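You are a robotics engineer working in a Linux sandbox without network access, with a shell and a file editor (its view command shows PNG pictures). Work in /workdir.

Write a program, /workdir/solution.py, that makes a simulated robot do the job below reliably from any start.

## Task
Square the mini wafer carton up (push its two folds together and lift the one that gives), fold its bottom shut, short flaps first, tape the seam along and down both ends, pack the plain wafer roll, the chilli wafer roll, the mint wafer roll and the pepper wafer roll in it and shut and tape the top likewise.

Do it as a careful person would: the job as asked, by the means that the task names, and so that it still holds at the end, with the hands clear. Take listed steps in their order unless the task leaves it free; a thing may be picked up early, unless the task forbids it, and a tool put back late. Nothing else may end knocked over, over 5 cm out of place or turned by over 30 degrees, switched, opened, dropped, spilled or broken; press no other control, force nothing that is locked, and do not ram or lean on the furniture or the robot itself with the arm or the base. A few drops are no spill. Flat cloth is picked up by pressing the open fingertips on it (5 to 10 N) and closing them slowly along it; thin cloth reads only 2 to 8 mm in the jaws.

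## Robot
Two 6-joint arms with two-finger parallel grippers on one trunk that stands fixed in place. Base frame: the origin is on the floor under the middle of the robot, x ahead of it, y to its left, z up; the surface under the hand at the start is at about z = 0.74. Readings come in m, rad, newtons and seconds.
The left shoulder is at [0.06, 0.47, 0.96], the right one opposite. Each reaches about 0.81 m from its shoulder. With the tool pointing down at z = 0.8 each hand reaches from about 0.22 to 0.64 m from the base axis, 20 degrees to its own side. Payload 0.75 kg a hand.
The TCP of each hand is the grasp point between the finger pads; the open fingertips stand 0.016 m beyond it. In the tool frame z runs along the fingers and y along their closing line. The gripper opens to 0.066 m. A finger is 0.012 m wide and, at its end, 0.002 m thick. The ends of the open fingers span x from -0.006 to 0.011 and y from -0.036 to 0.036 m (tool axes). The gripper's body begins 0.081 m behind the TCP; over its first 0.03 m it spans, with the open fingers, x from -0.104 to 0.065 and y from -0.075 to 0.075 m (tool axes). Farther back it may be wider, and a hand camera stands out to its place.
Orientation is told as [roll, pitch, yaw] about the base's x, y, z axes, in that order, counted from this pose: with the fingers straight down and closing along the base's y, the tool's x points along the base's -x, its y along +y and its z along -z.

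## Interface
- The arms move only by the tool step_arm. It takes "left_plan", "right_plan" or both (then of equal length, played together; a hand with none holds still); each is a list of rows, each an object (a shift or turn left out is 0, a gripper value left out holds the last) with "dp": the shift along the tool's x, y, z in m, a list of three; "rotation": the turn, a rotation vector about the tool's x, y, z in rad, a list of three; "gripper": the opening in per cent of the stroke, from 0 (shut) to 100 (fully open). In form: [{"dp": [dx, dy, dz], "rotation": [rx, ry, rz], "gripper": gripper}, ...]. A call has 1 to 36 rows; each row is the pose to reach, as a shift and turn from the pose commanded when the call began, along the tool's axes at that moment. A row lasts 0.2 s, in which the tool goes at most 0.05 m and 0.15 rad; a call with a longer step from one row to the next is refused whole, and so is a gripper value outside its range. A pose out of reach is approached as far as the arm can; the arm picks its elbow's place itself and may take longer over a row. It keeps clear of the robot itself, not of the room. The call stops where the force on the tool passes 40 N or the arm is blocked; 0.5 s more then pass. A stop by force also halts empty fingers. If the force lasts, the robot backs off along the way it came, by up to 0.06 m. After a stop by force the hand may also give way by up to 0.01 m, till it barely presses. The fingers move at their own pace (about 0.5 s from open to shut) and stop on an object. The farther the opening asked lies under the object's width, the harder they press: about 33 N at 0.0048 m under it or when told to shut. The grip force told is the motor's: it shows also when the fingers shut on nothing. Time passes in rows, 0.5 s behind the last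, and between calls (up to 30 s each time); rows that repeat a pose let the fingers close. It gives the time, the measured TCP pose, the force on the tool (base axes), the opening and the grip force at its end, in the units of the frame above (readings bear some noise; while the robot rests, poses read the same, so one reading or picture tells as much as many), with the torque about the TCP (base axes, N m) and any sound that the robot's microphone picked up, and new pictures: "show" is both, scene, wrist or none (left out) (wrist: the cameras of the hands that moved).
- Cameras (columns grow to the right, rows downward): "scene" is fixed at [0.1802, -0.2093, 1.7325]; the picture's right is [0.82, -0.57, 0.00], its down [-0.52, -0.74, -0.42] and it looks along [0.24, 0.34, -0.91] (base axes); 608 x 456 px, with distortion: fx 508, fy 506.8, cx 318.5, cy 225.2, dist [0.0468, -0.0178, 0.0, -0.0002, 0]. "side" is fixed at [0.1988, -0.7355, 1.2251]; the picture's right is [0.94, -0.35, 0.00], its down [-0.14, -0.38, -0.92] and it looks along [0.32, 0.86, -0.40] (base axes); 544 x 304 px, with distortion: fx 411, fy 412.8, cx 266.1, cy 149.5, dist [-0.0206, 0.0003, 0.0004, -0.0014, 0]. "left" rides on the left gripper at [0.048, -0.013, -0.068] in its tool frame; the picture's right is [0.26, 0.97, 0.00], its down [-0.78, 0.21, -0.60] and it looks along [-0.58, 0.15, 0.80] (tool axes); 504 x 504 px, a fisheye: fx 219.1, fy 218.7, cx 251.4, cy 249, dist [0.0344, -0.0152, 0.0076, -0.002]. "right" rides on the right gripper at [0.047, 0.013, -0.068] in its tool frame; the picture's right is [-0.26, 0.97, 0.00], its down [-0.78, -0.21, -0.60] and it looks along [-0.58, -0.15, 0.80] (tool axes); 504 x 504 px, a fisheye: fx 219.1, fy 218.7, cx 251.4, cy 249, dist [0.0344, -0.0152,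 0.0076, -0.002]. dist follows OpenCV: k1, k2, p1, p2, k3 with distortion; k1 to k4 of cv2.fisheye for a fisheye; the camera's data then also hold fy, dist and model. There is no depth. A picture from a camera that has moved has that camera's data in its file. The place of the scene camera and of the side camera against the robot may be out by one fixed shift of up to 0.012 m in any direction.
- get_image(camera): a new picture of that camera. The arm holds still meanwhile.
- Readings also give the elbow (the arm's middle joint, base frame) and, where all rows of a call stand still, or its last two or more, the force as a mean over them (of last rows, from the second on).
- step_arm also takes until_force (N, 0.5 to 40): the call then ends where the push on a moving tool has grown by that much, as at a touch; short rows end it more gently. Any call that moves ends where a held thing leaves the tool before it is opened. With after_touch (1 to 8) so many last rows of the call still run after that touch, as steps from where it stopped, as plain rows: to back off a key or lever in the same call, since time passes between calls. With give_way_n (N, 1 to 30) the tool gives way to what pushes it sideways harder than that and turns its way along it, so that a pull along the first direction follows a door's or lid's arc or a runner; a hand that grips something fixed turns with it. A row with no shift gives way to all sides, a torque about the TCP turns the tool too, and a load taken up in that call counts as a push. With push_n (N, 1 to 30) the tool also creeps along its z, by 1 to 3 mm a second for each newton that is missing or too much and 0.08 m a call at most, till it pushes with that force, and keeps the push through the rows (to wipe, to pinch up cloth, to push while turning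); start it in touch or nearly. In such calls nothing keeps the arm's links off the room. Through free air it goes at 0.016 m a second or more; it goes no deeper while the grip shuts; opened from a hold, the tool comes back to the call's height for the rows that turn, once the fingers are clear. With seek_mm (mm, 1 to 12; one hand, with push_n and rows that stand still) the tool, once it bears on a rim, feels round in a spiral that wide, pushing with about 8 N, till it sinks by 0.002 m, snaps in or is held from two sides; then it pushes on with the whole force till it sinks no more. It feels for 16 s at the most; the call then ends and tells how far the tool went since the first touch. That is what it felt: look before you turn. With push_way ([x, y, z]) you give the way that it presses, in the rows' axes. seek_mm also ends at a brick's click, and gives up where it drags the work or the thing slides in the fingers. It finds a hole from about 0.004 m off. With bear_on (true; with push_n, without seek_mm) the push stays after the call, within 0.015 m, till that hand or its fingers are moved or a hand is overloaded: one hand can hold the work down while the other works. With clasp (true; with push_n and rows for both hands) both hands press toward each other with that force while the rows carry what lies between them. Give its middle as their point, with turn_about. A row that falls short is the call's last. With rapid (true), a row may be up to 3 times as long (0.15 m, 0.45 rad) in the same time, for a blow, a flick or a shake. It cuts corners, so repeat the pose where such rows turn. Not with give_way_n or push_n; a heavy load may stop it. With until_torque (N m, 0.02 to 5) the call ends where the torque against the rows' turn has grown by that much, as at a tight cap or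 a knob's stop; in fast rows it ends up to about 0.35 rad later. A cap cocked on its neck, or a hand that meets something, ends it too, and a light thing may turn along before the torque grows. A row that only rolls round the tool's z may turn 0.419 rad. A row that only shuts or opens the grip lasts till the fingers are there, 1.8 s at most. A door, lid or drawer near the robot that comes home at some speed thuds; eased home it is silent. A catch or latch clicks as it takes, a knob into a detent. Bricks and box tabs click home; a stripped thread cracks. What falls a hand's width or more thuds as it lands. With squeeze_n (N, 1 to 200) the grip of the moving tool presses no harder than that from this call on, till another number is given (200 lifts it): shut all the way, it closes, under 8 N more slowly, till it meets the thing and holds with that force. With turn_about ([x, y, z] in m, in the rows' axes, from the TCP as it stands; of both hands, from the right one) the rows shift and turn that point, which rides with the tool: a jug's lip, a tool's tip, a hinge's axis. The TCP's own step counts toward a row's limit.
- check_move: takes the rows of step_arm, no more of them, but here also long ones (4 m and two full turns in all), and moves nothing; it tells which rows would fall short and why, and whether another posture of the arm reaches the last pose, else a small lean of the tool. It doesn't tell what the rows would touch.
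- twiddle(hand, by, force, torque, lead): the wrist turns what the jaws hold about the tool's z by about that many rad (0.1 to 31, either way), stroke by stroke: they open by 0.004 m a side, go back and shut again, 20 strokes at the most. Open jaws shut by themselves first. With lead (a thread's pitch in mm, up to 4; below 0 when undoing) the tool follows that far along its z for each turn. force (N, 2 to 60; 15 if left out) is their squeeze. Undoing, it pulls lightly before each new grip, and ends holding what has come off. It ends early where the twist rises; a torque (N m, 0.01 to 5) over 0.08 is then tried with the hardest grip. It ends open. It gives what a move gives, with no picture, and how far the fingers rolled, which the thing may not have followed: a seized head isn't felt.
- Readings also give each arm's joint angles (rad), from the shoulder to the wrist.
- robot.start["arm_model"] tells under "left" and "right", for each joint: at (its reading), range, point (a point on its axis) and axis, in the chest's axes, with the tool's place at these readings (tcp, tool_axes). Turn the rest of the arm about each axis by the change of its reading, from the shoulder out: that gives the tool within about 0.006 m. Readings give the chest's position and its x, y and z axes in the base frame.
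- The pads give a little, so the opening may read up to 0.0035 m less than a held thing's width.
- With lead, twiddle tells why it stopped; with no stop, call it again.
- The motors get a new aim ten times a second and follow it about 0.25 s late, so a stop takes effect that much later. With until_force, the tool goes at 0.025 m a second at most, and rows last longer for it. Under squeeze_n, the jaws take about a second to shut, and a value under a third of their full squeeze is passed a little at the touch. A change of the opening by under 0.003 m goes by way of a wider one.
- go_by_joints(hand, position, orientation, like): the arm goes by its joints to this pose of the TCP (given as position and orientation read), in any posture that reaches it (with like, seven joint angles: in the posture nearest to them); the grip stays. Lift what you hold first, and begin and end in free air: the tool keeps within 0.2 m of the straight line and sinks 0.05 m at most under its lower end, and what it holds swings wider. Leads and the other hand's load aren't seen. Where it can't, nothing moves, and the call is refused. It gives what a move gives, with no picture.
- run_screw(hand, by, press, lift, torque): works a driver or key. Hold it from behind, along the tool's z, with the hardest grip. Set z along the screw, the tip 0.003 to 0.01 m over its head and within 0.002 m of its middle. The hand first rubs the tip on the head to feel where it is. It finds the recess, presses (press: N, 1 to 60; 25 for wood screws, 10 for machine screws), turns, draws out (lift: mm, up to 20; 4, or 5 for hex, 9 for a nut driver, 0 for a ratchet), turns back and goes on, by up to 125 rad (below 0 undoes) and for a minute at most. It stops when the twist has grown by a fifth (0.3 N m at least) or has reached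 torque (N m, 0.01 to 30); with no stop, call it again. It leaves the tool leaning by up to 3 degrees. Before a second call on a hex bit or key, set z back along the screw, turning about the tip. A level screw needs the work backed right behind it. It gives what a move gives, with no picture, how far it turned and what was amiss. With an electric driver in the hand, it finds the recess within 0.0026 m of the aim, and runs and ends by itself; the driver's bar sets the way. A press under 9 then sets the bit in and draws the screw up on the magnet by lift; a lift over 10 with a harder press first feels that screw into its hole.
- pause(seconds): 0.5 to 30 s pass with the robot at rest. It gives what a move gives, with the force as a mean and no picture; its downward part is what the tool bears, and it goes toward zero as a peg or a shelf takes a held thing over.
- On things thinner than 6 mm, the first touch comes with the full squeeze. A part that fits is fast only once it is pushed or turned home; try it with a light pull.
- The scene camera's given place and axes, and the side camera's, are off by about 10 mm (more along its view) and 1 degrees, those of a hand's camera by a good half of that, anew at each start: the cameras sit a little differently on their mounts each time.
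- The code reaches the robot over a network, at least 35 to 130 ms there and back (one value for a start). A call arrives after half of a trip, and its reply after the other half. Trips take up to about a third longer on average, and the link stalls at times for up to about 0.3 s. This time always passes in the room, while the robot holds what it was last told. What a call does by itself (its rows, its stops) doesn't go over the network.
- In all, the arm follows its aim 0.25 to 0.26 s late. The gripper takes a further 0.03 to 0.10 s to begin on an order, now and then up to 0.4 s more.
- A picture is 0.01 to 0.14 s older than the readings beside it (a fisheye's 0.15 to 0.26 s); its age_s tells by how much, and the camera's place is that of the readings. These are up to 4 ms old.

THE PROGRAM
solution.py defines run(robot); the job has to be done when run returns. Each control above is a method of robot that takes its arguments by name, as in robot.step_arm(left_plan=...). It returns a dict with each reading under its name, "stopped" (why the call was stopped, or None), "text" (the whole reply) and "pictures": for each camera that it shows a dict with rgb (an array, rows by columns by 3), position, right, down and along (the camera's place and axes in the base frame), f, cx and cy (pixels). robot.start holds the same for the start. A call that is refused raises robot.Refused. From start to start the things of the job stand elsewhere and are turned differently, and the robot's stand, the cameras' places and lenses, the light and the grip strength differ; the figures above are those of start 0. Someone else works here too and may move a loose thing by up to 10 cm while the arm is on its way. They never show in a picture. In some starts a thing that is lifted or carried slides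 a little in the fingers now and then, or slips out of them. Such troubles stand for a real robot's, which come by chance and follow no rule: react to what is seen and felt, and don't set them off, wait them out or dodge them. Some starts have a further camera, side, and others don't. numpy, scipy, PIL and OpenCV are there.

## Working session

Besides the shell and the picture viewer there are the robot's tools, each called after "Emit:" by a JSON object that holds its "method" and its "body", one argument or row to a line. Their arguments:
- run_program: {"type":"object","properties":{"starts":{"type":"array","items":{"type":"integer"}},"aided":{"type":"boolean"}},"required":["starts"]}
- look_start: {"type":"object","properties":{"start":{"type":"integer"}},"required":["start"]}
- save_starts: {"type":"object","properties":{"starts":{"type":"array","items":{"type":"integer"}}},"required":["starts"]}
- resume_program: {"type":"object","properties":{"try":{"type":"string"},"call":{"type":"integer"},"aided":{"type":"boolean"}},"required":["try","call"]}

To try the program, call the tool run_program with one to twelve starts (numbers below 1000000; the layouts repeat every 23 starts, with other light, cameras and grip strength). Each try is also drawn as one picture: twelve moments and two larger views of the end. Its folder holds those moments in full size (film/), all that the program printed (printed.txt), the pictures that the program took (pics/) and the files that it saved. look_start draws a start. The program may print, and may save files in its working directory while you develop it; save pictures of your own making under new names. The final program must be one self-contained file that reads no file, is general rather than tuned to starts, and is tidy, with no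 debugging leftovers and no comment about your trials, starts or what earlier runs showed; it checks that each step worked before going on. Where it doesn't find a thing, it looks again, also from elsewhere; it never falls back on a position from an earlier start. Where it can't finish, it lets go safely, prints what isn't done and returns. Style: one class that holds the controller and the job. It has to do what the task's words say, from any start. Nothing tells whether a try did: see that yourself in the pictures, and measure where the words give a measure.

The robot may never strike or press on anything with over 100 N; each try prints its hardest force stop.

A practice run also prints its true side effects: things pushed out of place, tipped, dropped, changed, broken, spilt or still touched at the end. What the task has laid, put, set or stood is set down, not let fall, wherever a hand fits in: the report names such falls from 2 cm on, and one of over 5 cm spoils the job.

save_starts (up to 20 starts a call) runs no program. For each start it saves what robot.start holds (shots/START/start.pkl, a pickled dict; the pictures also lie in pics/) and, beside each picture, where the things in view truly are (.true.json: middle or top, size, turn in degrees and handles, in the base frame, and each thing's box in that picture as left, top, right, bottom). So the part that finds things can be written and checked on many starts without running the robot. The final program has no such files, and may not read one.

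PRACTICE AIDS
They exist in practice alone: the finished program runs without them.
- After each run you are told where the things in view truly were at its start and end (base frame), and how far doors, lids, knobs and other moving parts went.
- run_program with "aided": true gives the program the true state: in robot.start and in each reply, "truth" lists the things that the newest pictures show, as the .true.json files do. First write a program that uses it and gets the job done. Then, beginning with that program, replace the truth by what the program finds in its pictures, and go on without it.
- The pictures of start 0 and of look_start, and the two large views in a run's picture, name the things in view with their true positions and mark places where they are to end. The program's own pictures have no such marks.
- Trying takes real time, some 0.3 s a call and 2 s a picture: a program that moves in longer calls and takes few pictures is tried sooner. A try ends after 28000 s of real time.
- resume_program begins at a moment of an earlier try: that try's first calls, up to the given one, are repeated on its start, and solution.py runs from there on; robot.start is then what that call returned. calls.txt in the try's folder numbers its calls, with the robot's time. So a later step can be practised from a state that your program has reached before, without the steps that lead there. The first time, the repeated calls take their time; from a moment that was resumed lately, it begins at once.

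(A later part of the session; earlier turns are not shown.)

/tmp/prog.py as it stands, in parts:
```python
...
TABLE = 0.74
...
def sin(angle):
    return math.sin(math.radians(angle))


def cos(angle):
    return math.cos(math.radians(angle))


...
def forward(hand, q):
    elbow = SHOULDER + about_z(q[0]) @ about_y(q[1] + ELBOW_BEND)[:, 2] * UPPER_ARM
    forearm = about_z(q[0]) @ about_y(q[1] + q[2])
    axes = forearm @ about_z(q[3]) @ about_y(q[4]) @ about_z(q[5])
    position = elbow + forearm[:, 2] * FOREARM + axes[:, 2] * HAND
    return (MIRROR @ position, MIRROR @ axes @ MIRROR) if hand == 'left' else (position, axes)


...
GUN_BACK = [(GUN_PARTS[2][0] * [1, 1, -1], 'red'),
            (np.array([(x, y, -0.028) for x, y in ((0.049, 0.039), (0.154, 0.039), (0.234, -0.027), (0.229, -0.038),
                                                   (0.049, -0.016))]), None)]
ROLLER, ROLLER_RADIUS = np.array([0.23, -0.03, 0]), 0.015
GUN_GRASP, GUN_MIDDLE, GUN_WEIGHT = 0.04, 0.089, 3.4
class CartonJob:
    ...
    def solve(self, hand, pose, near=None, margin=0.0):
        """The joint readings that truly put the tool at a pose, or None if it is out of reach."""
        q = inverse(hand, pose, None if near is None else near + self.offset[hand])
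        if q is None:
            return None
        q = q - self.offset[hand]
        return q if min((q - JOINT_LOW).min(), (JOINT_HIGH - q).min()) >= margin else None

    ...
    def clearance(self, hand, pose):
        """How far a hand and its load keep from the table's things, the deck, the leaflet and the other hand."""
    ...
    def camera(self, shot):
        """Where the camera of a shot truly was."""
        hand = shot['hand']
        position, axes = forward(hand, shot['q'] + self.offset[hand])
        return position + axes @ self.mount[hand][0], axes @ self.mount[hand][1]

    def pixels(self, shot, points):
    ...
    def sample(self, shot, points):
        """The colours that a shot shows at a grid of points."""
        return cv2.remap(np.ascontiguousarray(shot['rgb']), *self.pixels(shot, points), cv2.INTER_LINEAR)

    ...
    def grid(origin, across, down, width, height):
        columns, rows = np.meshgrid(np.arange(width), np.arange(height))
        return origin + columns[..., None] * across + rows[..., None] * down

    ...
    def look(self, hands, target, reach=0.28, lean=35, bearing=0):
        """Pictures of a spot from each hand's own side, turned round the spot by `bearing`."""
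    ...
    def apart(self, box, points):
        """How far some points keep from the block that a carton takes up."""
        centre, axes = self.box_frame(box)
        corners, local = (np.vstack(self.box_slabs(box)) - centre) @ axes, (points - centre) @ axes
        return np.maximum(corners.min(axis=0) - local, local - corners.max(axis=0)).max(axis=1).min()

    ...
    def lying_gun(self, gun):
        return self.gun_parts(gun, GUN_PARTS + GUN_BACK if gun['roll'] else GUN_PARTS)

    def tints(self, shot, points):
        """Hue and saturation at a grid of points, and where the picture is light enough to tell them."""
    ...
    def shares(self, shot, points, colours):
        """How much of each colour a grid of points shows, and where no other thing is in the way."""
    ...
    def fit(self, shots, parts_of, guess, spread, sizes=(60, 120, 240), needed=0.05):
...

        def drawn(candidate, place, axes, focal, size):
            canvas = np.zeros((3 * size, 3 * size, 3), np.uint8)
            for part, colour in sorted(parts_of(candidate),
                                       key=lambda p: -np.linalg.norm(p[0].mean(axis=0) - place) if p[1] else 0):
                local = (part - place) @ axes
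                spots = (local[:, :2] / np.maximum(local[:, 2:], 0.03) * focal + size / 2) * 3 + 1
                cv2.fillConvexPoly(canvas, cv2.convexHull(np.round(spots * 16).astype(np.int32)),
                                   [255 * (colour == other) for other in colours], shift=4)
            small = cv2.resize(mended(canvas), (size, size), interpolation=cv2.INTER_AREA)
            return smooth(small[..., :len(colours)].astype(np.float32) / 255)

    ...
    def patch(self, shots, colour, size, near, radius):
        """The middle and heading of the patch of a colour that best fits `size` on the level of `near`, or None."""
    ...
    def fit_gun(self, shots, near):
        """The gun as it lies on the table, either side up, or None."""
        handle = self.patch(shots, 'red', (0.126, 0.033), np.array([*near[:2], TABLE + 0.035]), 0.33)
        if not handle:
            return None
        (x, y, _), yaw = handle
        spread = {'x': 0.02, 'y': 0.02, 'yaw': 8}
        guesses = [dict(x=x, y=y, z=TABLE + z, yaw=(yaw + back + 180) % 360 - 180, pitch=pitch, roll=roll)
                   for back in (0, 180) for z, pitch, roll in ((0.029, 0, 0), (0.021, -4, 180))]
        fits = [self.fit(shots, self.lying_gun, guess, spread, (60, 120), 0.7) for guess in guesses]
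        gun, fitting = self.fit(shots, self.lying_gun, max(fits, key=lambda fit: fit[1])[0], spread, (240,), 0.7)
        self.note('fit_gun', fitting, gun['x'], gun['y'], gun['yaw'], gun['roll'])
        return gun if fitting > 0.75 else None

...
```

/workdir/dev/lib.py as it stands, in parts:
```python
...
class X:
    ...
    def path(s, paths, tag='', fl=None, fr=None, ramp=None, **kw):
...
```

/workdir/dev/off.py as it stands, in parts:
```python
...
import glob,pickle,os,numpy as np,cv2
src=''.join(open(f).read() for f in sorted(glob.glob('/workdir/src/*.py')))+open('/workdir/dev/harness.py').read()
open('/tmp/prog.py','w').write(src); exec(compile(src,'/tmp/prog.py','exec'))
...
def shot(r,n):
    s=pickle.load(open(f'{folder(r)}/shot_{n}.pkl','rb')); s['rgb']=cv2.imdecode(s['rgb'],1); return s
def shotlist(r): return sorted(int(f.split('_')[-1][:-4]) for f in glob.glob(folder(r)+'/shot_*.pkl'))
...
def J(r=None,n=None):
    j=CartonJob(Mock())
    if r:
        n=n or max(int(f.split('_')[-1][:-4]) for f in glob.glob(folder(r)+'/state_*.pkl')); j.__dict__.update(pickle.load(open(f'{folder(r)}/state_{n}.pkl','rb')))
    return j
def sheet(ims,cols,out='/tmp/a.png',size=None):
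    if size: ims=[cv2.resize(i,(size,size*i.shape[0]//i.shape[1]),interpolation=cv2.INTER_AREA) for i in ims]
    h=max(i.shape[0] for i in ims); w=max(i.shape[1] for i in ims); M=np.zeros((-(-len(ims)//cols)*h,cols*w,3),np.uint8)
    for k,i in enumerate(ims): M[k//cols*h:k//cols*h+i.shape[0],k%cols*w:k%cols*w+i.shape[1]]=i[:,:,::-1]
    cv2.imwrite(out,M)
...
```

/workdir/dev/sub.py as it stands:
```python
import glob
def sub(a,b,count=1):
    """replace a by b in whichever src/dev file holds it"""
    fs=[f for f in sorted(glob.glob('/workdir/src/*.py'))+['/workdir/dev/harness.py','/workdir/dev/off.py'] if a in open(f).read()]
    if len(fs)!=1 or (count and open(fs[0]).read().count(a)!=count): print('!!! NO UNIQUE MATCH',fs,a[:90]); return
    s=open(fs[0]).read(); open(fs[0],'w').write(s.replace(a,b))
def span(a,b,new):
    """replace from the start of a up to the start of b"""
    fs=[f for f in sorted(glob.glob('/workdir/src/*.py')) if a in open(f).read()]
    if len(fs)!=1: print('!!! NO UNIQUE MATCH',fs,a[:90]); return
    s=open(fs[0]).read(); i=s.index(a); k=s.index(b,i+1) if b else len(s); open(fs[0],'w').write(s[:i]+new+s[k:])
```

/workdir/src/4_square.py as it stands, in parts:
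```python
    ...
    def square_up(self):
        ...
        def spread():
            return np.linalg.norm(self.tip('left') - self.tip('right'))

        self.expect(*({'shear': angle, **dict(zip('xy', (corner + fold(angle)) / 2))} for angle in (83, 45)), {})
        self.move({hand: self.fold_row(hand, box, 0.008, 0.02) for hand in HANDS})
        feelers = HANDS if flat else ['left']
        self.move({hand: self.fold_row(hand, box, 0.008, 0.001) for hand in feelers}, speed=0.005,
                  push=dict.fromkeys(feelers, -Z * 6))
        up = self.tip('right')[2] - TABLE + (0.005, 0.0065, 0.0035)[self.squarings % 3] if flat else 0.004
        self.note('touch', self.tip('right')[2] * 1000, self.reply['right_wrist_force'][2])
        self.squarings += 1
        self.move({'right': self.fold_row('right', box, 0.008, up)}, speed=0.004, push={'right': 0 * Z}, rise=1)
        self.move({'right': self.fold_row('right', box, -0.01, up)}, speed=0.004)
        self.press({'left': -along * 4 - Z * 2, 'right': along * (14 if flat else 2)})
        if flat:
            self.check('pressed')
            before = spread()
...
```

Emit:
{"method": "run_program", "body": {
  "starts": [76,161,74,10]
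}}

```text
start 76: the program ran to its end; ended at 165 s after 70 calls; force stops 0; side effects: none; picture: runs/117_start76/film.png
truly, at the start (base frame, m): mini wafer carton middle [0.365, 0.032, 0.742], turned -90.0 degrees; plain wafer roll middle [0.25, 0.27, 0.765], turned -88.0 degrees; mini wafer carton inside top [0.33, 0.032, 0.816], turned -90.0 degrees; chilli wafer roll middle [0.336, 0.262, 0.765], turned -93.0 degrees; mint wafer roll middle [0.422, 0.27, 0.765], turned -89.0 degrees; pepper wafer roll middle [0.508, 0.262, 0.765], turned -92.0 degrees; mini wafer carton left bottom flap middle [0.291, 0.08, 0.748], turned to 0.0 degrees (shut 90.0, open 0.0); mini wafer carton front bottom flap middle [0.287, 0.032, 0.742], turned to 0.0 degrees (shut 90.0, open 0.0); mini wafer carton left wall middle [0.365, 0.08, 0.748], turned to 2.0 degrees (shut 90.0, open 0.0); mini wafer carton back bottom flap middle [0.287, -0.112, 0.751], turned to 0.0 degrees (shut 90.0, open 0.0); mini wafer carton left top flap middle [0.439, 0.08, 0.748], turned to 0.0 degrees (shut 90.0, open 0.0); mini wafer carton back wall middle [0.365, -0.112, 0.751], turned to 178.0 degrees (shut 90.0, open 0.0); mini wafer carton front top flap middle [0.443, 0.032, 0.742], turned to 0.0 degrees (shut 90.0, open 0.0); mini wafer carton back top flap middle [0.443, -0.112, 0.751], turned to 0.0 degrees (shut 90.0, open 0.0)
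truly, at the end (base frame, m): mini wafer carton middle [0.367, -0.014, 0.742], turned -95.0 degrees; plain wafer roll middle [0.25, 0.27, 0.765], turned -88.0 degrees; mini wafer carton inside top [0.333, -0.011, 0.816], turned -95.0 degrees; chilli wafer roll middle [0.336, 0.262, 0.765], turned -93.0 degrees; mint wafer roll middle [0.422, 0.27, 0.765], turned -89.0 degrees; pepper wafer roll middle [0.508, 0.262, 0.765], turned -92.0 degrees; mini wafer carton back wall middle [0.367, -0.015, 0.89], turned to 90.6 degrees (shut 90.0, open 0.0); mini wafer carton back top flap middle [0.444, -0.022, 0.89], turned to 0.0 degrees (shut 90.0, open 0.0); mini wafer carton left wall middle [0.378, 0.107, 0.816], turned to 89.4 degrees (shut 90.0, open 0.0); mini wafer carton right wall middle [0.356, -0.136, 0.816], turned to 89.4 degrees (shut 90.0, open 0.0); mini wafer carton right top flap middle [0.43, -0.142, 0.816], turned to 0.0 degrees (shut 90.0, open 0.0); mini wafer carton left top flap middle [0.451, 0.101, 0.816], turned to -0.0 degrees (shut 90.0, open 0.0); mini wafer carton back bottom flap middle [0.29, -0.008, 0.89], turned to 0.0 degrees (shut 90.0, open 0.0); mini wafer carton left bottom flap middle [0.304, 0.114, 0.816], turned to -0.0 degrees (shut 90.0, open 0.0); mini wafer carton right bottom flap middle [0.283, -0.129, 0.816], turned to 0.0 degrees (shut 90.0, open 0.0); mini wafer carton front top flap middle [0.444, -0.02, 0.742], turned to 0.2 degrees (shut 90.0, open 0.0)
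truly, parts that move: mini wafer carton left bottom flap turns from 90 (shut) to 0 (open) degrees: 0 at the start, 0 to 0 on the way, -0 at the end; mini wafer carton front bottom flap turns from 90 (shut) to 0 (open) degrees: 0 at the start, 0 to 0.2 on the way, 0.2 at the end; mini wafer carton left wall turns from 90 (shut) to 0 (open) degrees: 2 at the start, 2 to 135 on the way, 89.4 at the end; mini wafer carton back bottom flap turns from 90 (shut) to 0 (open) degrees: 0 at the start, 0 to 0 on the way, 0 at the end; mini wafer carton left top flap turns from 90 (shut) to 0 (open) degrees: 0 at the start, 0 to 0 on the way, -0 at the end; mini wafer carton back wall turns from 90 (shut) to 0 (open) degrees: 178 at the start, 45 to 178 on the way, 90.6 at the end; mini wafer carton front top flap turns from 90 (shut) to 0 (open) degrees: 0 at the start, 0 to 0.2 on the way, 0.2 at the end; mini wafer carton back top flap turns from 90 (shut) to 0 (open) degrees: 0 at the start, 0 to 0 on the way, 0 at the end

start 161: the program ran to its end; ended at 166 s after 70 calls; force stops 0; side effects: none; picture: runs/117_start161/film.png
truly, at the start (base frame, m): plain wafer roll middle [0.23, 0.271, 0.765], turned -89.0 degrees; mini wafer carton inside top [0.435, 0.072, 0.816], turned -104.0 degrees; chilli wafer roll middle [0.305, 0.28, 0.765], turned -93.0 degrees; mint wafer roll middle [0.423, 0.352, 0.765], turned -86.0 degrees; pepper wafer roll middle [0.518, 0.318, 0.765], turned -118.0 degrees; mini wafer carton back bottom flap middle [0.358, -0.058, 0.751], turned to 0.0 degrees (shut 90.0, open 0.0); mini wafer carton front bottom flap middle [0.393, 0.083, 0.742], turned to 0.0 degrees (shut 90.0, open 0.0); mini wafer carton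 right bottom flap middle [0.35, -0.105, 0.744], turned to -0.0 degrees (shut 90.0, open 0.0); mini wafer carton left bottom flap middle [0.409, 0.128, 0.748], turned to 0.0 degrees (shut 90.0, open 0.0); mini wafer carton back wall middle [0.433, -0.077, 0.751], turned to 178.0 degrees (shut 90.0, open 0.0); mini wafer carton right wall middle [0.421, -0.123, 0.744], turned to 2.0 degrees (shut 90.0, open 0.0); mini wafer carton left wall middle [0.48, 0.11, 0.748], turned to 2.0 degrees (shut 90.0, open 0.0); mini wafer carton back top flap middle [0.508, -0.096, 0.751], turned to 0.0 degrees (shut 90.0, open 0.0); mini wafer carton front top flap middle [0.544, 0.044, 0.742], turned to 0.0 degrees (shut 90.0, open 0.0); mini wafer carton right top flap middle [0.492, -0.141, 0.744], turned to -0.0 degrees (shut 90.0, open 0.0); mini wafer carton left top flap middle [0.552, 0.092, 0.748], turned to 0.0 degrees (shut 90.0, open 0.0)
truly, at the end (base frame, m): mini wafer carton middle [0.367, 0.029, 0.742], turned -95.0 degrees; plain wafer roll middle [0.23, 0.271, 0.765], turned -89.0 degrees; mini wafer carton inside top [0.332, 0.032, 0.816], turned -95.0 degrees; chilli wafer roll middle [0.305, 0.28, 0.765], turned -93.0 degrees; mint wafer roll middle [0.423, 0.352, 0.765], turned -86.0 degrees; pepper wafer roll middle [0.518, 0.318, 0.765], turned -118.0 degrees; mini wafer carton back wall middle [0.366, 0.021, 0.89], turned to 93.4 degrees (shut 90.0, open 0.0); mini wafer carton left wall middle [0.378, 0.146, 0.816], turned to 86.6 degrees (shut 90.0, open 0.0); mini wafer carton back top flap middle [0.443, 0.014, 0.89], turned to 0.0 degrees (shut 90.0, open 0.0); mini wafer carton right wall middle [0.355, -0.096, 0.816], turned to 86.6 degrees (shut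 90.0, open 0.0); mini wafer carton left bottom flap middle [0.305, 0.153, 0.816], turned to 0.0 degrees (shut 90.0, open 0.0); mini wafer carton left top flap middle [0.451, 0.139, 0.816], turned to 0.0 degrees (shut 90.0, open 0.0); mini wafer carton back bottom flap middle [0.289, 0.028, 0.89], turned to 0.0 degrees (shut 90.0, open 0.0); mini wafer carton right top flap middle [0.429, -0.103, 0.816], turned to -0.0 degrees (shut 90.0, open 0.0); mini wafer carton right bottom flap middle [0.282, -0.089, 0.816], turned to 0.0 degrees (shut 90.0, open 0.0); red tape gun middle [0.384, -0.326, 0.769], turned 10.0 degrees
truly, parts that move: mini wafer carton back bottom flap turns from 90 (shut) to 0 (open) degrees: 0 at the start, 0 to 0 on the way, 0 at the end; mini wafer carton front bottom flap turns from 90 (shut) to 0 (open) degrees: 0 at the start, 0 to 0.2 on the way, 0.2 at the end; mini wafer carton right bottom flap turns from 90 (shut) to 0 (open) degrees: -0 at the start, -0 to -0 on the way, 0 at the end; mini wafer carton left bottom flap turns from 90 (shut) to 0 (open) degrees: 0 at the start, 0 to 0 on the way, 0 at the end; mini wafer carton back wall turns from 90 (shut) to 0 (open) degrees: 178 at the start, 45 to 178 on the way, 93.4 at the end; mini wafer carton right wall turns from 90 (shut) to 0 (open) degrees: 2 at the start, 2 to 135 on the way, 86.6 at the end; mini wafer carton left wall turns from 90 (shut) to 0 (open) degrees: 2 at the start, 2 to 135 on the way, 86.6 at the end; mini wafer carton back top flap turns from 90 (shut) to 0 (open) degrees: 0 at the start, 0 to 0 on the way, 0 at the end

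start 74: the program ran to its end; ended at 163 s after 70 calls; force stops 0; side effects: none; picture: runs/117_start74/film.png
truly, at the start (base frame, m): mini wafer carton middle [0.28, 0.056, 0.742], turned -79.0 degrees; plain wafer roll middle [0.25, 0.296, 0.765], turned -82.0 degrees; mini wafer carton inside top [0.246, 0.049, 0.816], turned -79.0 degrees; chilli wafer roll middle [0.336, 0.269, 0.765], turned -85.0 degrees; mint wafer roll middle [0.425, 0.275, 0.765], turned -80.0 degrees; pepper wafer roll middle [0.524, 0.305, 0.765], turned -82.0 degrees; mini wafer carton left wall middle [0.27, 0.102, 0.748], turned to 2.0 degrees (shut 90.0, open 0.0); mini wafer carton front top flap middle [0.356, 0.071, 0.742], turned to 0.0 degrees (shut 90.0, open 0.0); mini wafer carton left top flap middle [0.343, 0.117, 0.748], turned to 0.0 degrees (shut 90.0, open 0.0); mini wafer carton front bottom flap middle [0.204, 0.04, 0.742], turned to 0.0 degrees (shut 90.0, open 0.0); mini wafer carton left bottom flap middle [0.198, 0.088, 0.748], turned to 0.0 degrees (shut 90.0, open 0.0); mini wafer carton back wall middle [0.308, -0.087, 0.751], turned to 178.0 degrees (shut 90.0, open 0.0); mini wafer carton back top flap middle [0.385, -0.071, 0.751], turned to 0.0 degrees (shut 90.0, open 0.0); mini wafer carton back bottom flap middle [0.232, -0.102, 0.751], turned to 0.0 degrees (shut 90.0, open 0.0); mini wafer carton right wall middle [0.318, -0.133, 0.744], turned to 2.0 degrees (shut 90.0, open 0.0); mini wafer carton right top flap middle [0.39, -0.119, 0.744], turned to -0.0 degrees (shut 90.0, open 0.0)
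truly, at the end (base frame, m): mini wafer carton middle [0.357, 0.019, 0.742], turned -95.0 degrees; plain wafer roll middle [0.25, 0.296, 0.765], turned -82.0 degrees; mini wafer carton inside top [0.323, 0.022, 0.816], turned -95.0 degrees; chilli wafer roll middle [0.336, 0.269, 0.765], turned -85.0 degrees; mint wafer roll middle [0.425, 0.275, 0.765], turned -80.0 degrees; pepper wafer roll middle [0.524, 0.305, 0.765], turned -82.0 degrees; mini wafer carton back wall middle [0.357, 0.02, 0.89], turned to 89.4 degrees (shut 90.0, open 0.0); mini wafer carton left wall middle [0.369, 0.141, 0.816], turned to 90.6 degrees (shut 90.0, open 0.0); mini wafer carton back bottom flap middle [0.28, 0.028, 0.89], turned to 0.0 degrees (shut 90.0, open 0.0); mini wafer carton back top flap middle [0.435, 0.013, 0.89], turned to 0.0 degrees (shut 90.0, open 0.0); mini wafer carton right wall middle [0.346, -0.102, 0.816], turned to 90.6 degrees (shut 90.0, open 0.0); mini wafer carton left bottom flap middle [0.296, 0.148, 0.816], turned to 0.0 degrees (shut 90.0, open 0.0); mini wafer carton right top flap middle [0.419, -0.109, 0.816], turned to -0.0 degrees (shut 90.0, open 0.0); mini wafer carton left top flap middle [0.442, 0.134, 0.816], turned to 0.0 degrees (shut 90.0, open 0.0); mini wafer carton right bottom flap middle [0.272, -0.095, 0.816], turned to 0.0 degrees (shut 90.0, open 0.0); mini wafer carton front bottom flap middle [0.28, 0.026, 0.742], turned to 0.2 degrees (shut 90.0, open 0.0)
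truly, parts that move: mini wafer carton left wall turns from 90 (shut) to 0 (open) degrees: 2 at the start, 2 to 135 on the way, 90.6 at the end; mini wafer carton front top flap turns from 90 (shut) to 0 (open) degrees: 0 at the start, 0 to 0.1 on the way, 0.1 at the end; mini wafer carton left top flap turns from 90 (shut) to 0 (open) degrees: 0 at the start, 0 to 0 on the way, 0 at the end; mini wafer carton front bottom flap turns from 90 (shut) to 0 (open) degrees: 0 at the start, 0 to 0.2 on the way, 0.2 at the end; mini wafer carton left bottom flap turns from 90 (shut) to 0 (open) degrees: 0 at the start, 0 to 0 on the way, 0 at the end; mini wafer carton back wall turns from 90 (shut) to 0 (open) degrees: 178 at the start, 45 to 178 on the way, 89.4 at the end; mini wafer carton back top flap turns from 90 (shut) to 0 (open) degrees: 0 at the start, 0 to 0 on the way, 0 at the end; mini wafer carton back bottom flap turns from 90 (shut) to 0 (open) degrees: 0 at the start, 0 to 0 on the way, 0 at the end

start 10: the program ran to its end; ended at 163 s after 70 calls; force stops 0; side effects: none; picture: runs/117_start10/film.png
truly, at the start (base frame, m): mini wafer carton middle [0.365, 0.032, 0.742], turned -90.0 degrees; plain wafer roll middle [0.25, 0.27, 0.765], turned -88.0 degrees; mini wafer carton inside top [0.33, 0.032, 0.816], turned -90.0 degrees; chilli wafer roll middle [0.336, 0.262, 0.765], turned -93.0 degrees; mint wafer roll middle [0.422, 0.27, 0.765], turned -89.0 degrees; pepper wafer roll middle [0.508, 0.262, 0.765], turned -92.0 degrees; mini wafer carton front bottom flap middle [0.287, 0.032, 0.742], turned to 0.0 degrees (shut 90.0, open 0.0); mini wafer carton left bottom flap middle [0.291, 0.08, 0.748], turned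 to 0.0 degrees (shut 90.0, open 0.0); mini wafer carton back bottom flap middle [0.287, -0.112, 0.751], turned to 0.0 degrees (shut 90.0, open 0.0); mini wafer carton left wall middle [0.365, 0.08, 0.748], turned to 2.0 degrees (shut 90.0, open 0.0); mini wafer carton back wall middle [0.365, -0.112, 0.751], turned to 178.0 degrees (shut 90.0, open 0.0); mini wafer carton right bottom flap middle [0.291, -0.16, 0.744], turned to -0.0 degrees (shut 90.0, open 0.0); mini wafer carton front top flap middle [0.443, 0.032, 0.742], turned to 0.0 degrees (shut 90.0, open 0.0); mini wafer carton left top flap middle [0.439, 0.08, 0.748], turned to 0.0 degrees (shut 90.0, open 0.0); mini wafer carton right wall middle [0.365, -0.16, 0.744], turned to 2.0 degrees (shut 90.0, open 0.0); mini wafer carton back top flap middle [0.443, -0.112, 0.751], turned to 0.0 degrees (shut 90.0, open 0.0)
truly, at the end (base frame, m): mini wafer carton middle [0.37, -0.015, 0.742], turned -95.0 degrees; plain wafer roll middle [0.25, 0.27, 0.765], turned -88.0 degrees; mini wafer carton inside top [0.335, -0.012, 0.816], turned -95.0 degrees; chilli wafer roll middle [0.336, 0.262, 0.765], turned -93.0 degrees; mint wafer roll middle [0.422, 0.27, 0.765], turned -89.0 degrees; pepper wafer roll middle [0.508, 0.262, 0.765], turned -92.0 degrees; mini wafer carton back wall middle [0.369, -0.02, 0.89], turned to 92.0 degrees (shut 90.0, open 0.0); mini wafer carton back top flap middle [0.446, -0.027, 0.89], turned to 0.0 degrees (shut 90.0, open 0.0); mini wafer carton right wall middle [0.358, -0.139, 0.816], turned to 88.0 degrees (shut 90.0, open 0.0); mini wafer carton right top flap middle [0.431, -0.146, 0.816], turned to -0.0 degrees (shut 90.0, open 0.0); mini wafer carton left wall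 middle [0.381, 0.104, 0.816], turned to 88.0 degrees (shut 90.0, open 0.0); mini wafer carton back bottom flap middle [0.292, -0.013, 0.89], turned to 0.0 degrees (shut 90.0, open 0.0); mini wafer carton right bottom flap middle [0.284, -0.132, 0.816], turned to 0.0 degrees (shut 90.0, open 0.0); mini wafer carton left top flap middle [0.454, 0.097, 0.816], turned to -0.0 degrees (shut 90.0, open 0.0); mini wafer carton left bottom flap middle [0.308, 0.111, 0.816], turned to -0.0 degrees (shut 90.0, open 0.0); red tape gun middle [0.384, -0.376, 0.769], turned 10.0 degrees
truly, parts that move: mini wafer carton front bottom flap turns from 90 (shut) to 0 (open) degrees: 0 at the start, 0 to 0.1 on the way, 0.1 at the end; mini wafer carton left bottom flap turns from 90 (shut) to 0 (open) degrees: 0 at the start, 0 to 0 on the way, -0 at the end; mini wafer carton back bottom flap turns from 90 (shut) to 0 (open) degrees: 0 at the start, 0 to 0 on the way, 0 at the end; mini wafer carton left wall turns from 90 (shut) to 0 (open) degrees: 2 at the start, 2 to 135 on the way, 88 at the end; mini wafer carton back wall turns from 90 (shut) to 0 (open) degrees: 178 at the start, 45 to 178 on the way, 92 at the end; mini wafer carton right bottom flap turns from 90 (shut) to 0 (open) degrees: -0 at the start, -0 to -0 on the way, 0 at the end; mini wafer carton front top flap turns from 90 (shut) to 0 (open) degrees: 0 at the start, 0 to 0.2 on the way, 0.2 at the end; mini wafer carton left top flap turns from 90 (shut) to 0 (open) degrees: 0 at the start, 0 to 0 on the way, -0 at the end
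```

```bash
cd /workdir; for d in runs/117_start*; do echo "$(basename $d): $(grep -E 'touch|pressed|spread' $d/notes.txt | cut -d' ' -f2- | sed 's/pressed//;s/spread/->/' | tr '\n' ' ')"; done
```

```text
117_start10: touch 742.759 14.300  0.008 0.001 0.100 355.710 -260.029 750.591 -> 0.013 
117_start161: touch 741.057 12.300  0.006 0.001 0.100 342.402 -217.678 749.911 -> 0.010 
117_start74: touch 740.286 9.100  0.005 0.002 0.000 338.674 -242.258 749.014 -> 0.012 
117_start76: touch 745.180 25.700  0.010 0.002 0.000 354.946 -251.280 753.503 -> 0.011 
```

```bash
cd /workdir; cat > /tmp/e.py <<'E'
import sys; sys.path.insert(0,'/workdir/dev')
from sub import *
sub("(0.005, 0.0065, 0.0035)[self.squarings % 3]","(0.004, 0.0055, 0.0025)[self.squarings % 3]")
sub("""ROLLER, ROLLER_RADIUS =""","""# How it can rest on the table (height, pitch, roll): face up, face down, and on either edge.
GUN_RESTS = (0.029, 0, 0), (0.021, -4, 180), (0.034, -21, -90), (0.017, -7, 90)
ROLLER, ROLLER_RADIUS =""")
sub("for back in (0, 180) for z, pitch, roll in ((0.029, 0, 0), (0.021, -4, 180))]","for back in (0, 180) for z, pitch, roll in GUN_RESTS]")
sub("""        def drawn(candidate, place, axes, focal, size):
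            canvas = np.zeros((3 * size, 3 * size, 3), np.uint8)
            for part, colour in sorted(parts_of(candidate),
                                       key=lambda p: -np.linalg.norm(p[0].mean(axis=0) - place) if p[1] else 0):
""","""        def nearness(part, colour, place):
            if colour:
                return -np.linalg.norm(part.mean(axis=0) - place)
            return math.copysign(math.inf, np.linalg.det(place - part[:3]))

        def drawn(candidate, place, axes, focal, size):
            canvas = np.zeros((3 * size, 3 * size, 3), np.uint8)
            for part, colour in sorted(parts_of(candidate), key=lambda pair: nearness(*pair, place)):
""")
E
python /tmp/e.py; cat > /tmp/v.py <<'E'
exec(open('/workdir/dev/off.py').read())
print(np.linalg.det(np.array([0.1,0,-0.3])-GUN_BACK[1][0][:3]))
import time
for r,a,b in (('115_start164',384,402),('115_start165',210,228),('115_start167',178,216)):
    j=J(r,[n for n in shotlist(r) if n>a][0]); j.note=lambda *a:print('   ',a[0],np.round(a[1:],3))
    for n in [n for n in shotlist(r) if a<n<b]:
        s=shot(r,n)
        if s['hand']!='right': continue
        p,v=j.camera(s); ax=forward('right',s['q'])[1]; spot=p+ax[:,2]*(TABLE+0.03-p[2])/ax[2,2]
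        t0=time.time(); h=j.patch([s],'red',(0.126,0.033),np.array([*spot[:2],TABLE+0.035]),0.33)
        print(r,n,np.round(spot[:2],2),h and (np.round(h[0][:2],3),round(h[1])))
        if h: j.fit_gun([s],spot)
E
python /tmp/v.py
```

```text
0.0018849600000000008
115_start164 386 [ 0.38 -0.08] (array([ 0.303, -0.317]), 171)
    fit_gun [  0.934   0.298  -0.309  -8.306 -90.   ]
115_start164 388 [ 0.41 -0.41] None
115_start164 390 [ 0.49 -0.4 ] None
115_start164 392 [ 0.33 -0.41] (array([ 0.301, -0.309]), 4)
    fit_gun [  0.985   0.298  -0.308  -8.019 -90.   ]
115_start164 394 [ 0.4  -0.28] (array([ 0.3  , -0.314]), 173)
    fit_gun [ 0.859  0.304 -0.31  -8.392 90.   ]
115_start164 396 [ 0.41 -0.5 ] None
115_start164 398 [ 0.58 -0.4 ] None
115_start164 400 [ 0.26 -0.4 ] (array([ 0.302, -0.31 ]), 4)
    fit_gun [  1.      0.298  -0.308  -7.67  -90.   ]
115_start165 212 [ 0.4  -0.42] None
115_start165 214 [ 0.48 -0.42] None
115_start165 216 [ 0.32 -0.42] None
115_start165 218 [ 0.4  -0.29] None
115_start165 220 [ 0.4  -0.52] None
115_start165 222 [ 0.57 -0.42] None
115_start165 224 [ 0.25 -0.42] None
115_start165 226 [ 0.4  -0.16] None
115_start167 179 [ 0.4  -0.04] (array([ 0.637, -0.002]), 100)
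    fit_gun [  0.97    0.651  -0.003 -83.27  180.   ]
115_start167 181 [ 0.45 -0.4 ] None
115_start167 183 [ 0.53 -0.4 ] None
115_start167 185 [ 0.37 -0.4 ] None
115_start167 187 [ 0.45 -0.27] None
115_start167 189 [ 0.45 -0.5 ] None
115_start167 192 [ 0.46 -0.04] (array([0.641, 0.009]), 99)
    fit_gun [  0.995   0.65   -0.002 -82.792 180.   ]
115_start167 198 [0.38 0.09] (array([ 0.638, -0.005]), 101)
    fit_gun [  0.969   0.651  -0.003 -82.591 180.   ]
115_start167 200 [ 0.45 -0.4 ] None
115_start167 202 [ 0.53 -0.4 ] None
115_start167 204 [ 0.37 -0.4 ] None
115_start167 206 [ 0.45 -0.27] None
115_start167 208 [ 0.45 -0.5 ] None
```

```bash
cd /workdir; cat > /tmp/v.py <<'E'
exec(open('/workdir/dev/off.py').read())
ims=[]
for r,n,near in (('115_start165',216,(0.3,-0.42)),('115_start165',224,(0.3,-0.42)),('115_start165',282,(0.3,-0.42)),('115_start167',187,(0.55,-0.2))):
    j=J(r,n); s=shot(r,n); g=j.grid(np.array([*near,TABLE+0.035])-(X+Y)*0.2,X*0.001,Y*0.001,400,400)
    sh,k=j.shares(s,g,['red']); im=j.sample(s,g); m=im.copy(); m[sh[...,0]>0.5]=(0,255,0); m[j.tints(s,g)[2]==0]=(0,0,200)
    ims+=[im,m]
sheet(ims,4)
E
python /tmp/v.py
```

```text
(no output)
```

View /tmp/a.png

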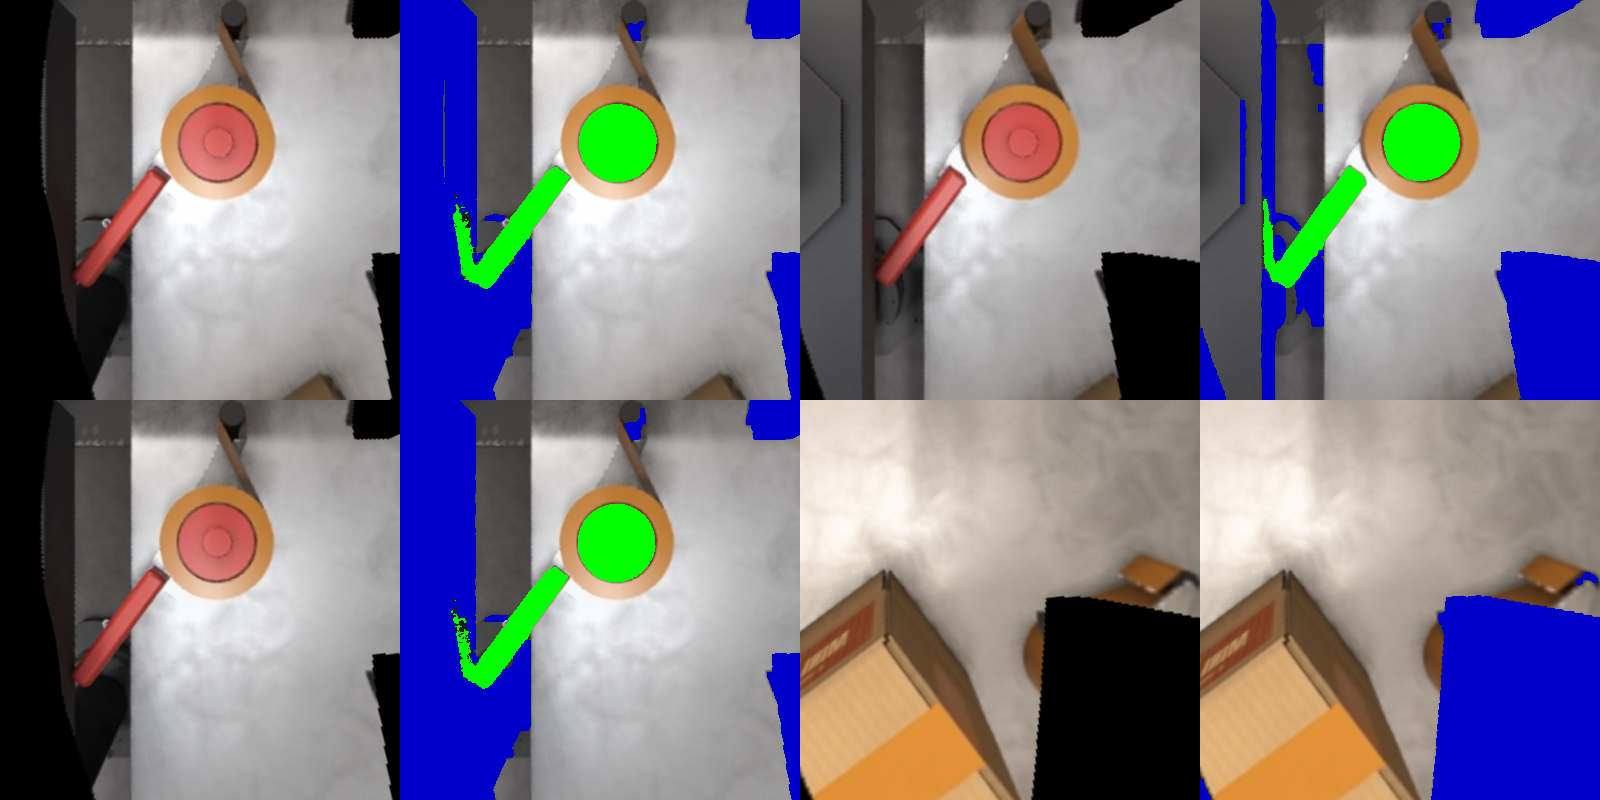

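```bash
cd /workdir; cat > /tmp/v.py <<'E'
exec(open('/workdir/dev/off.py').read())
r='115_start167'; j=J(r,179); j.mark=lambda *a:0; S=shot(r,181); lit=cv2.erode((cv2.blur(S['rgb'].max(2),(5,5))>3).astype(np.uint8),np.ones((5,5)))
def view(t,reach,lean):
    got={}
    j.travel=lambda g: got.update(g); j.snap=lambda h:0
    j.look(['right'],t,reach,lean); q=j.solve('right',got['right'])
    return None if q is None or j.clearance('right',got['right'])[[0,1,2,-1]].min()<0 else {**S,'q':q}
guns=[dict(x=x-0.089*cos(a),y=y-0.089*sin(a),z=0.769,yaw=a,pitch=0,roll=0) for x in np.arange(0.27,0.68,0.05) for y in np.arange(-0.53,0.08,0.05) for a in range(0,360,45)]
guns=[g for g in guns if np.vstack([p for p,_ in j.lying_gun(g)])[:,0].min()>0.18 and j.apart(j.box,np.vstack([p for p,_ in j.lying_gun(g)]))>0]
PH=np.array([j.lying_gun(g)[0][0] for g in guns]); PA=np.array([np.vstack([p[::len(p)//4] for p,_ in j.lying_gun(g)[1:]]) for g in guns])
def vis(s,P):
    u,v=j.pixels(s,P); ok=(u>0)&(u<503)&(v>0)&(v<503); return ok&(lit[np.clip(v,0,503).astype(int),np.clip(u,0,503).astype(int)]>0)
def cover(s): return vis(s,PH).all(1)&(vis(s,PA).mean(1)>0.75)
near=np.array([0.4,-0.4,0.77]); C=np.zeros(len(guns),bool)
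for sh in ((0,0),(.08,0),(-.08,0),(0,.13),(0,-.1),(.17,0),(-.15,0),(0,.26)):
    s=view(near+(*sh,0),0.33 if any(sh) else .25,10)
    if s: C|=cover(s)
    print(sh,s is not None,C.mean().round(2))
opts={(round(a,2),round(b,2)):view(near+(a,b,0),0.33,10) for a in np.arange(-.15,.31,.05) for b in np.arange(-.1,.51,.05)}
opts={k:cover(s) for k,s in opts.items() if s}
for k in range(4):
    b=max(opts,key=lambda o:(C|opts[o]).sum()); C=C|opts[b]; print(b,C.mean().round(3))
C=cover(view(near,.25,10))
for k in range(7):
    b=max(opts,key=lambda o:(C|opts[o]).sum()); C=C|opts[b]; print('fresh',b,C.mean().round(3))
E
python /tmp/v.py
```

```text
(0, 0) True 0.23
(0.08, 0) True 0.41
(-0.08, 0) True 0.57
(0, 0.13) True 0.66
(0, -0.1) True 0.67
(0.17, 0) True 0.75
(-0.15, 0) True 0.75
(0, 0.26) True 0.79
(np.float64(0.2), np.float64(0.35)) 0.962
(np.float64(-0.05), np.float64(0.45)) 0.994
(np.float64(-0.15), np.float64(0.1)) 1.0
(np.float64(-0.15), np.float64(-0.1)) 1.0
fresh (np.float64(0.25), np.float64(0.25)) 0.662
fresh (np.float64(-0.05), np.float64(0.15)) 0.854
fresh (np.float64(-0.15), np.float64(-0.05)) 0.939
fresh (np.float64(-0.05), np.float64(0.45)) 0.973
fresh (np.float64(0.05), np.float64(0.1)) 1.0
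fresh (np.float64(-0.15), np.float64(-0.1)) 1.0
fresh (np.float64(-0.15), np.float64(-0.1)) 1.0
```

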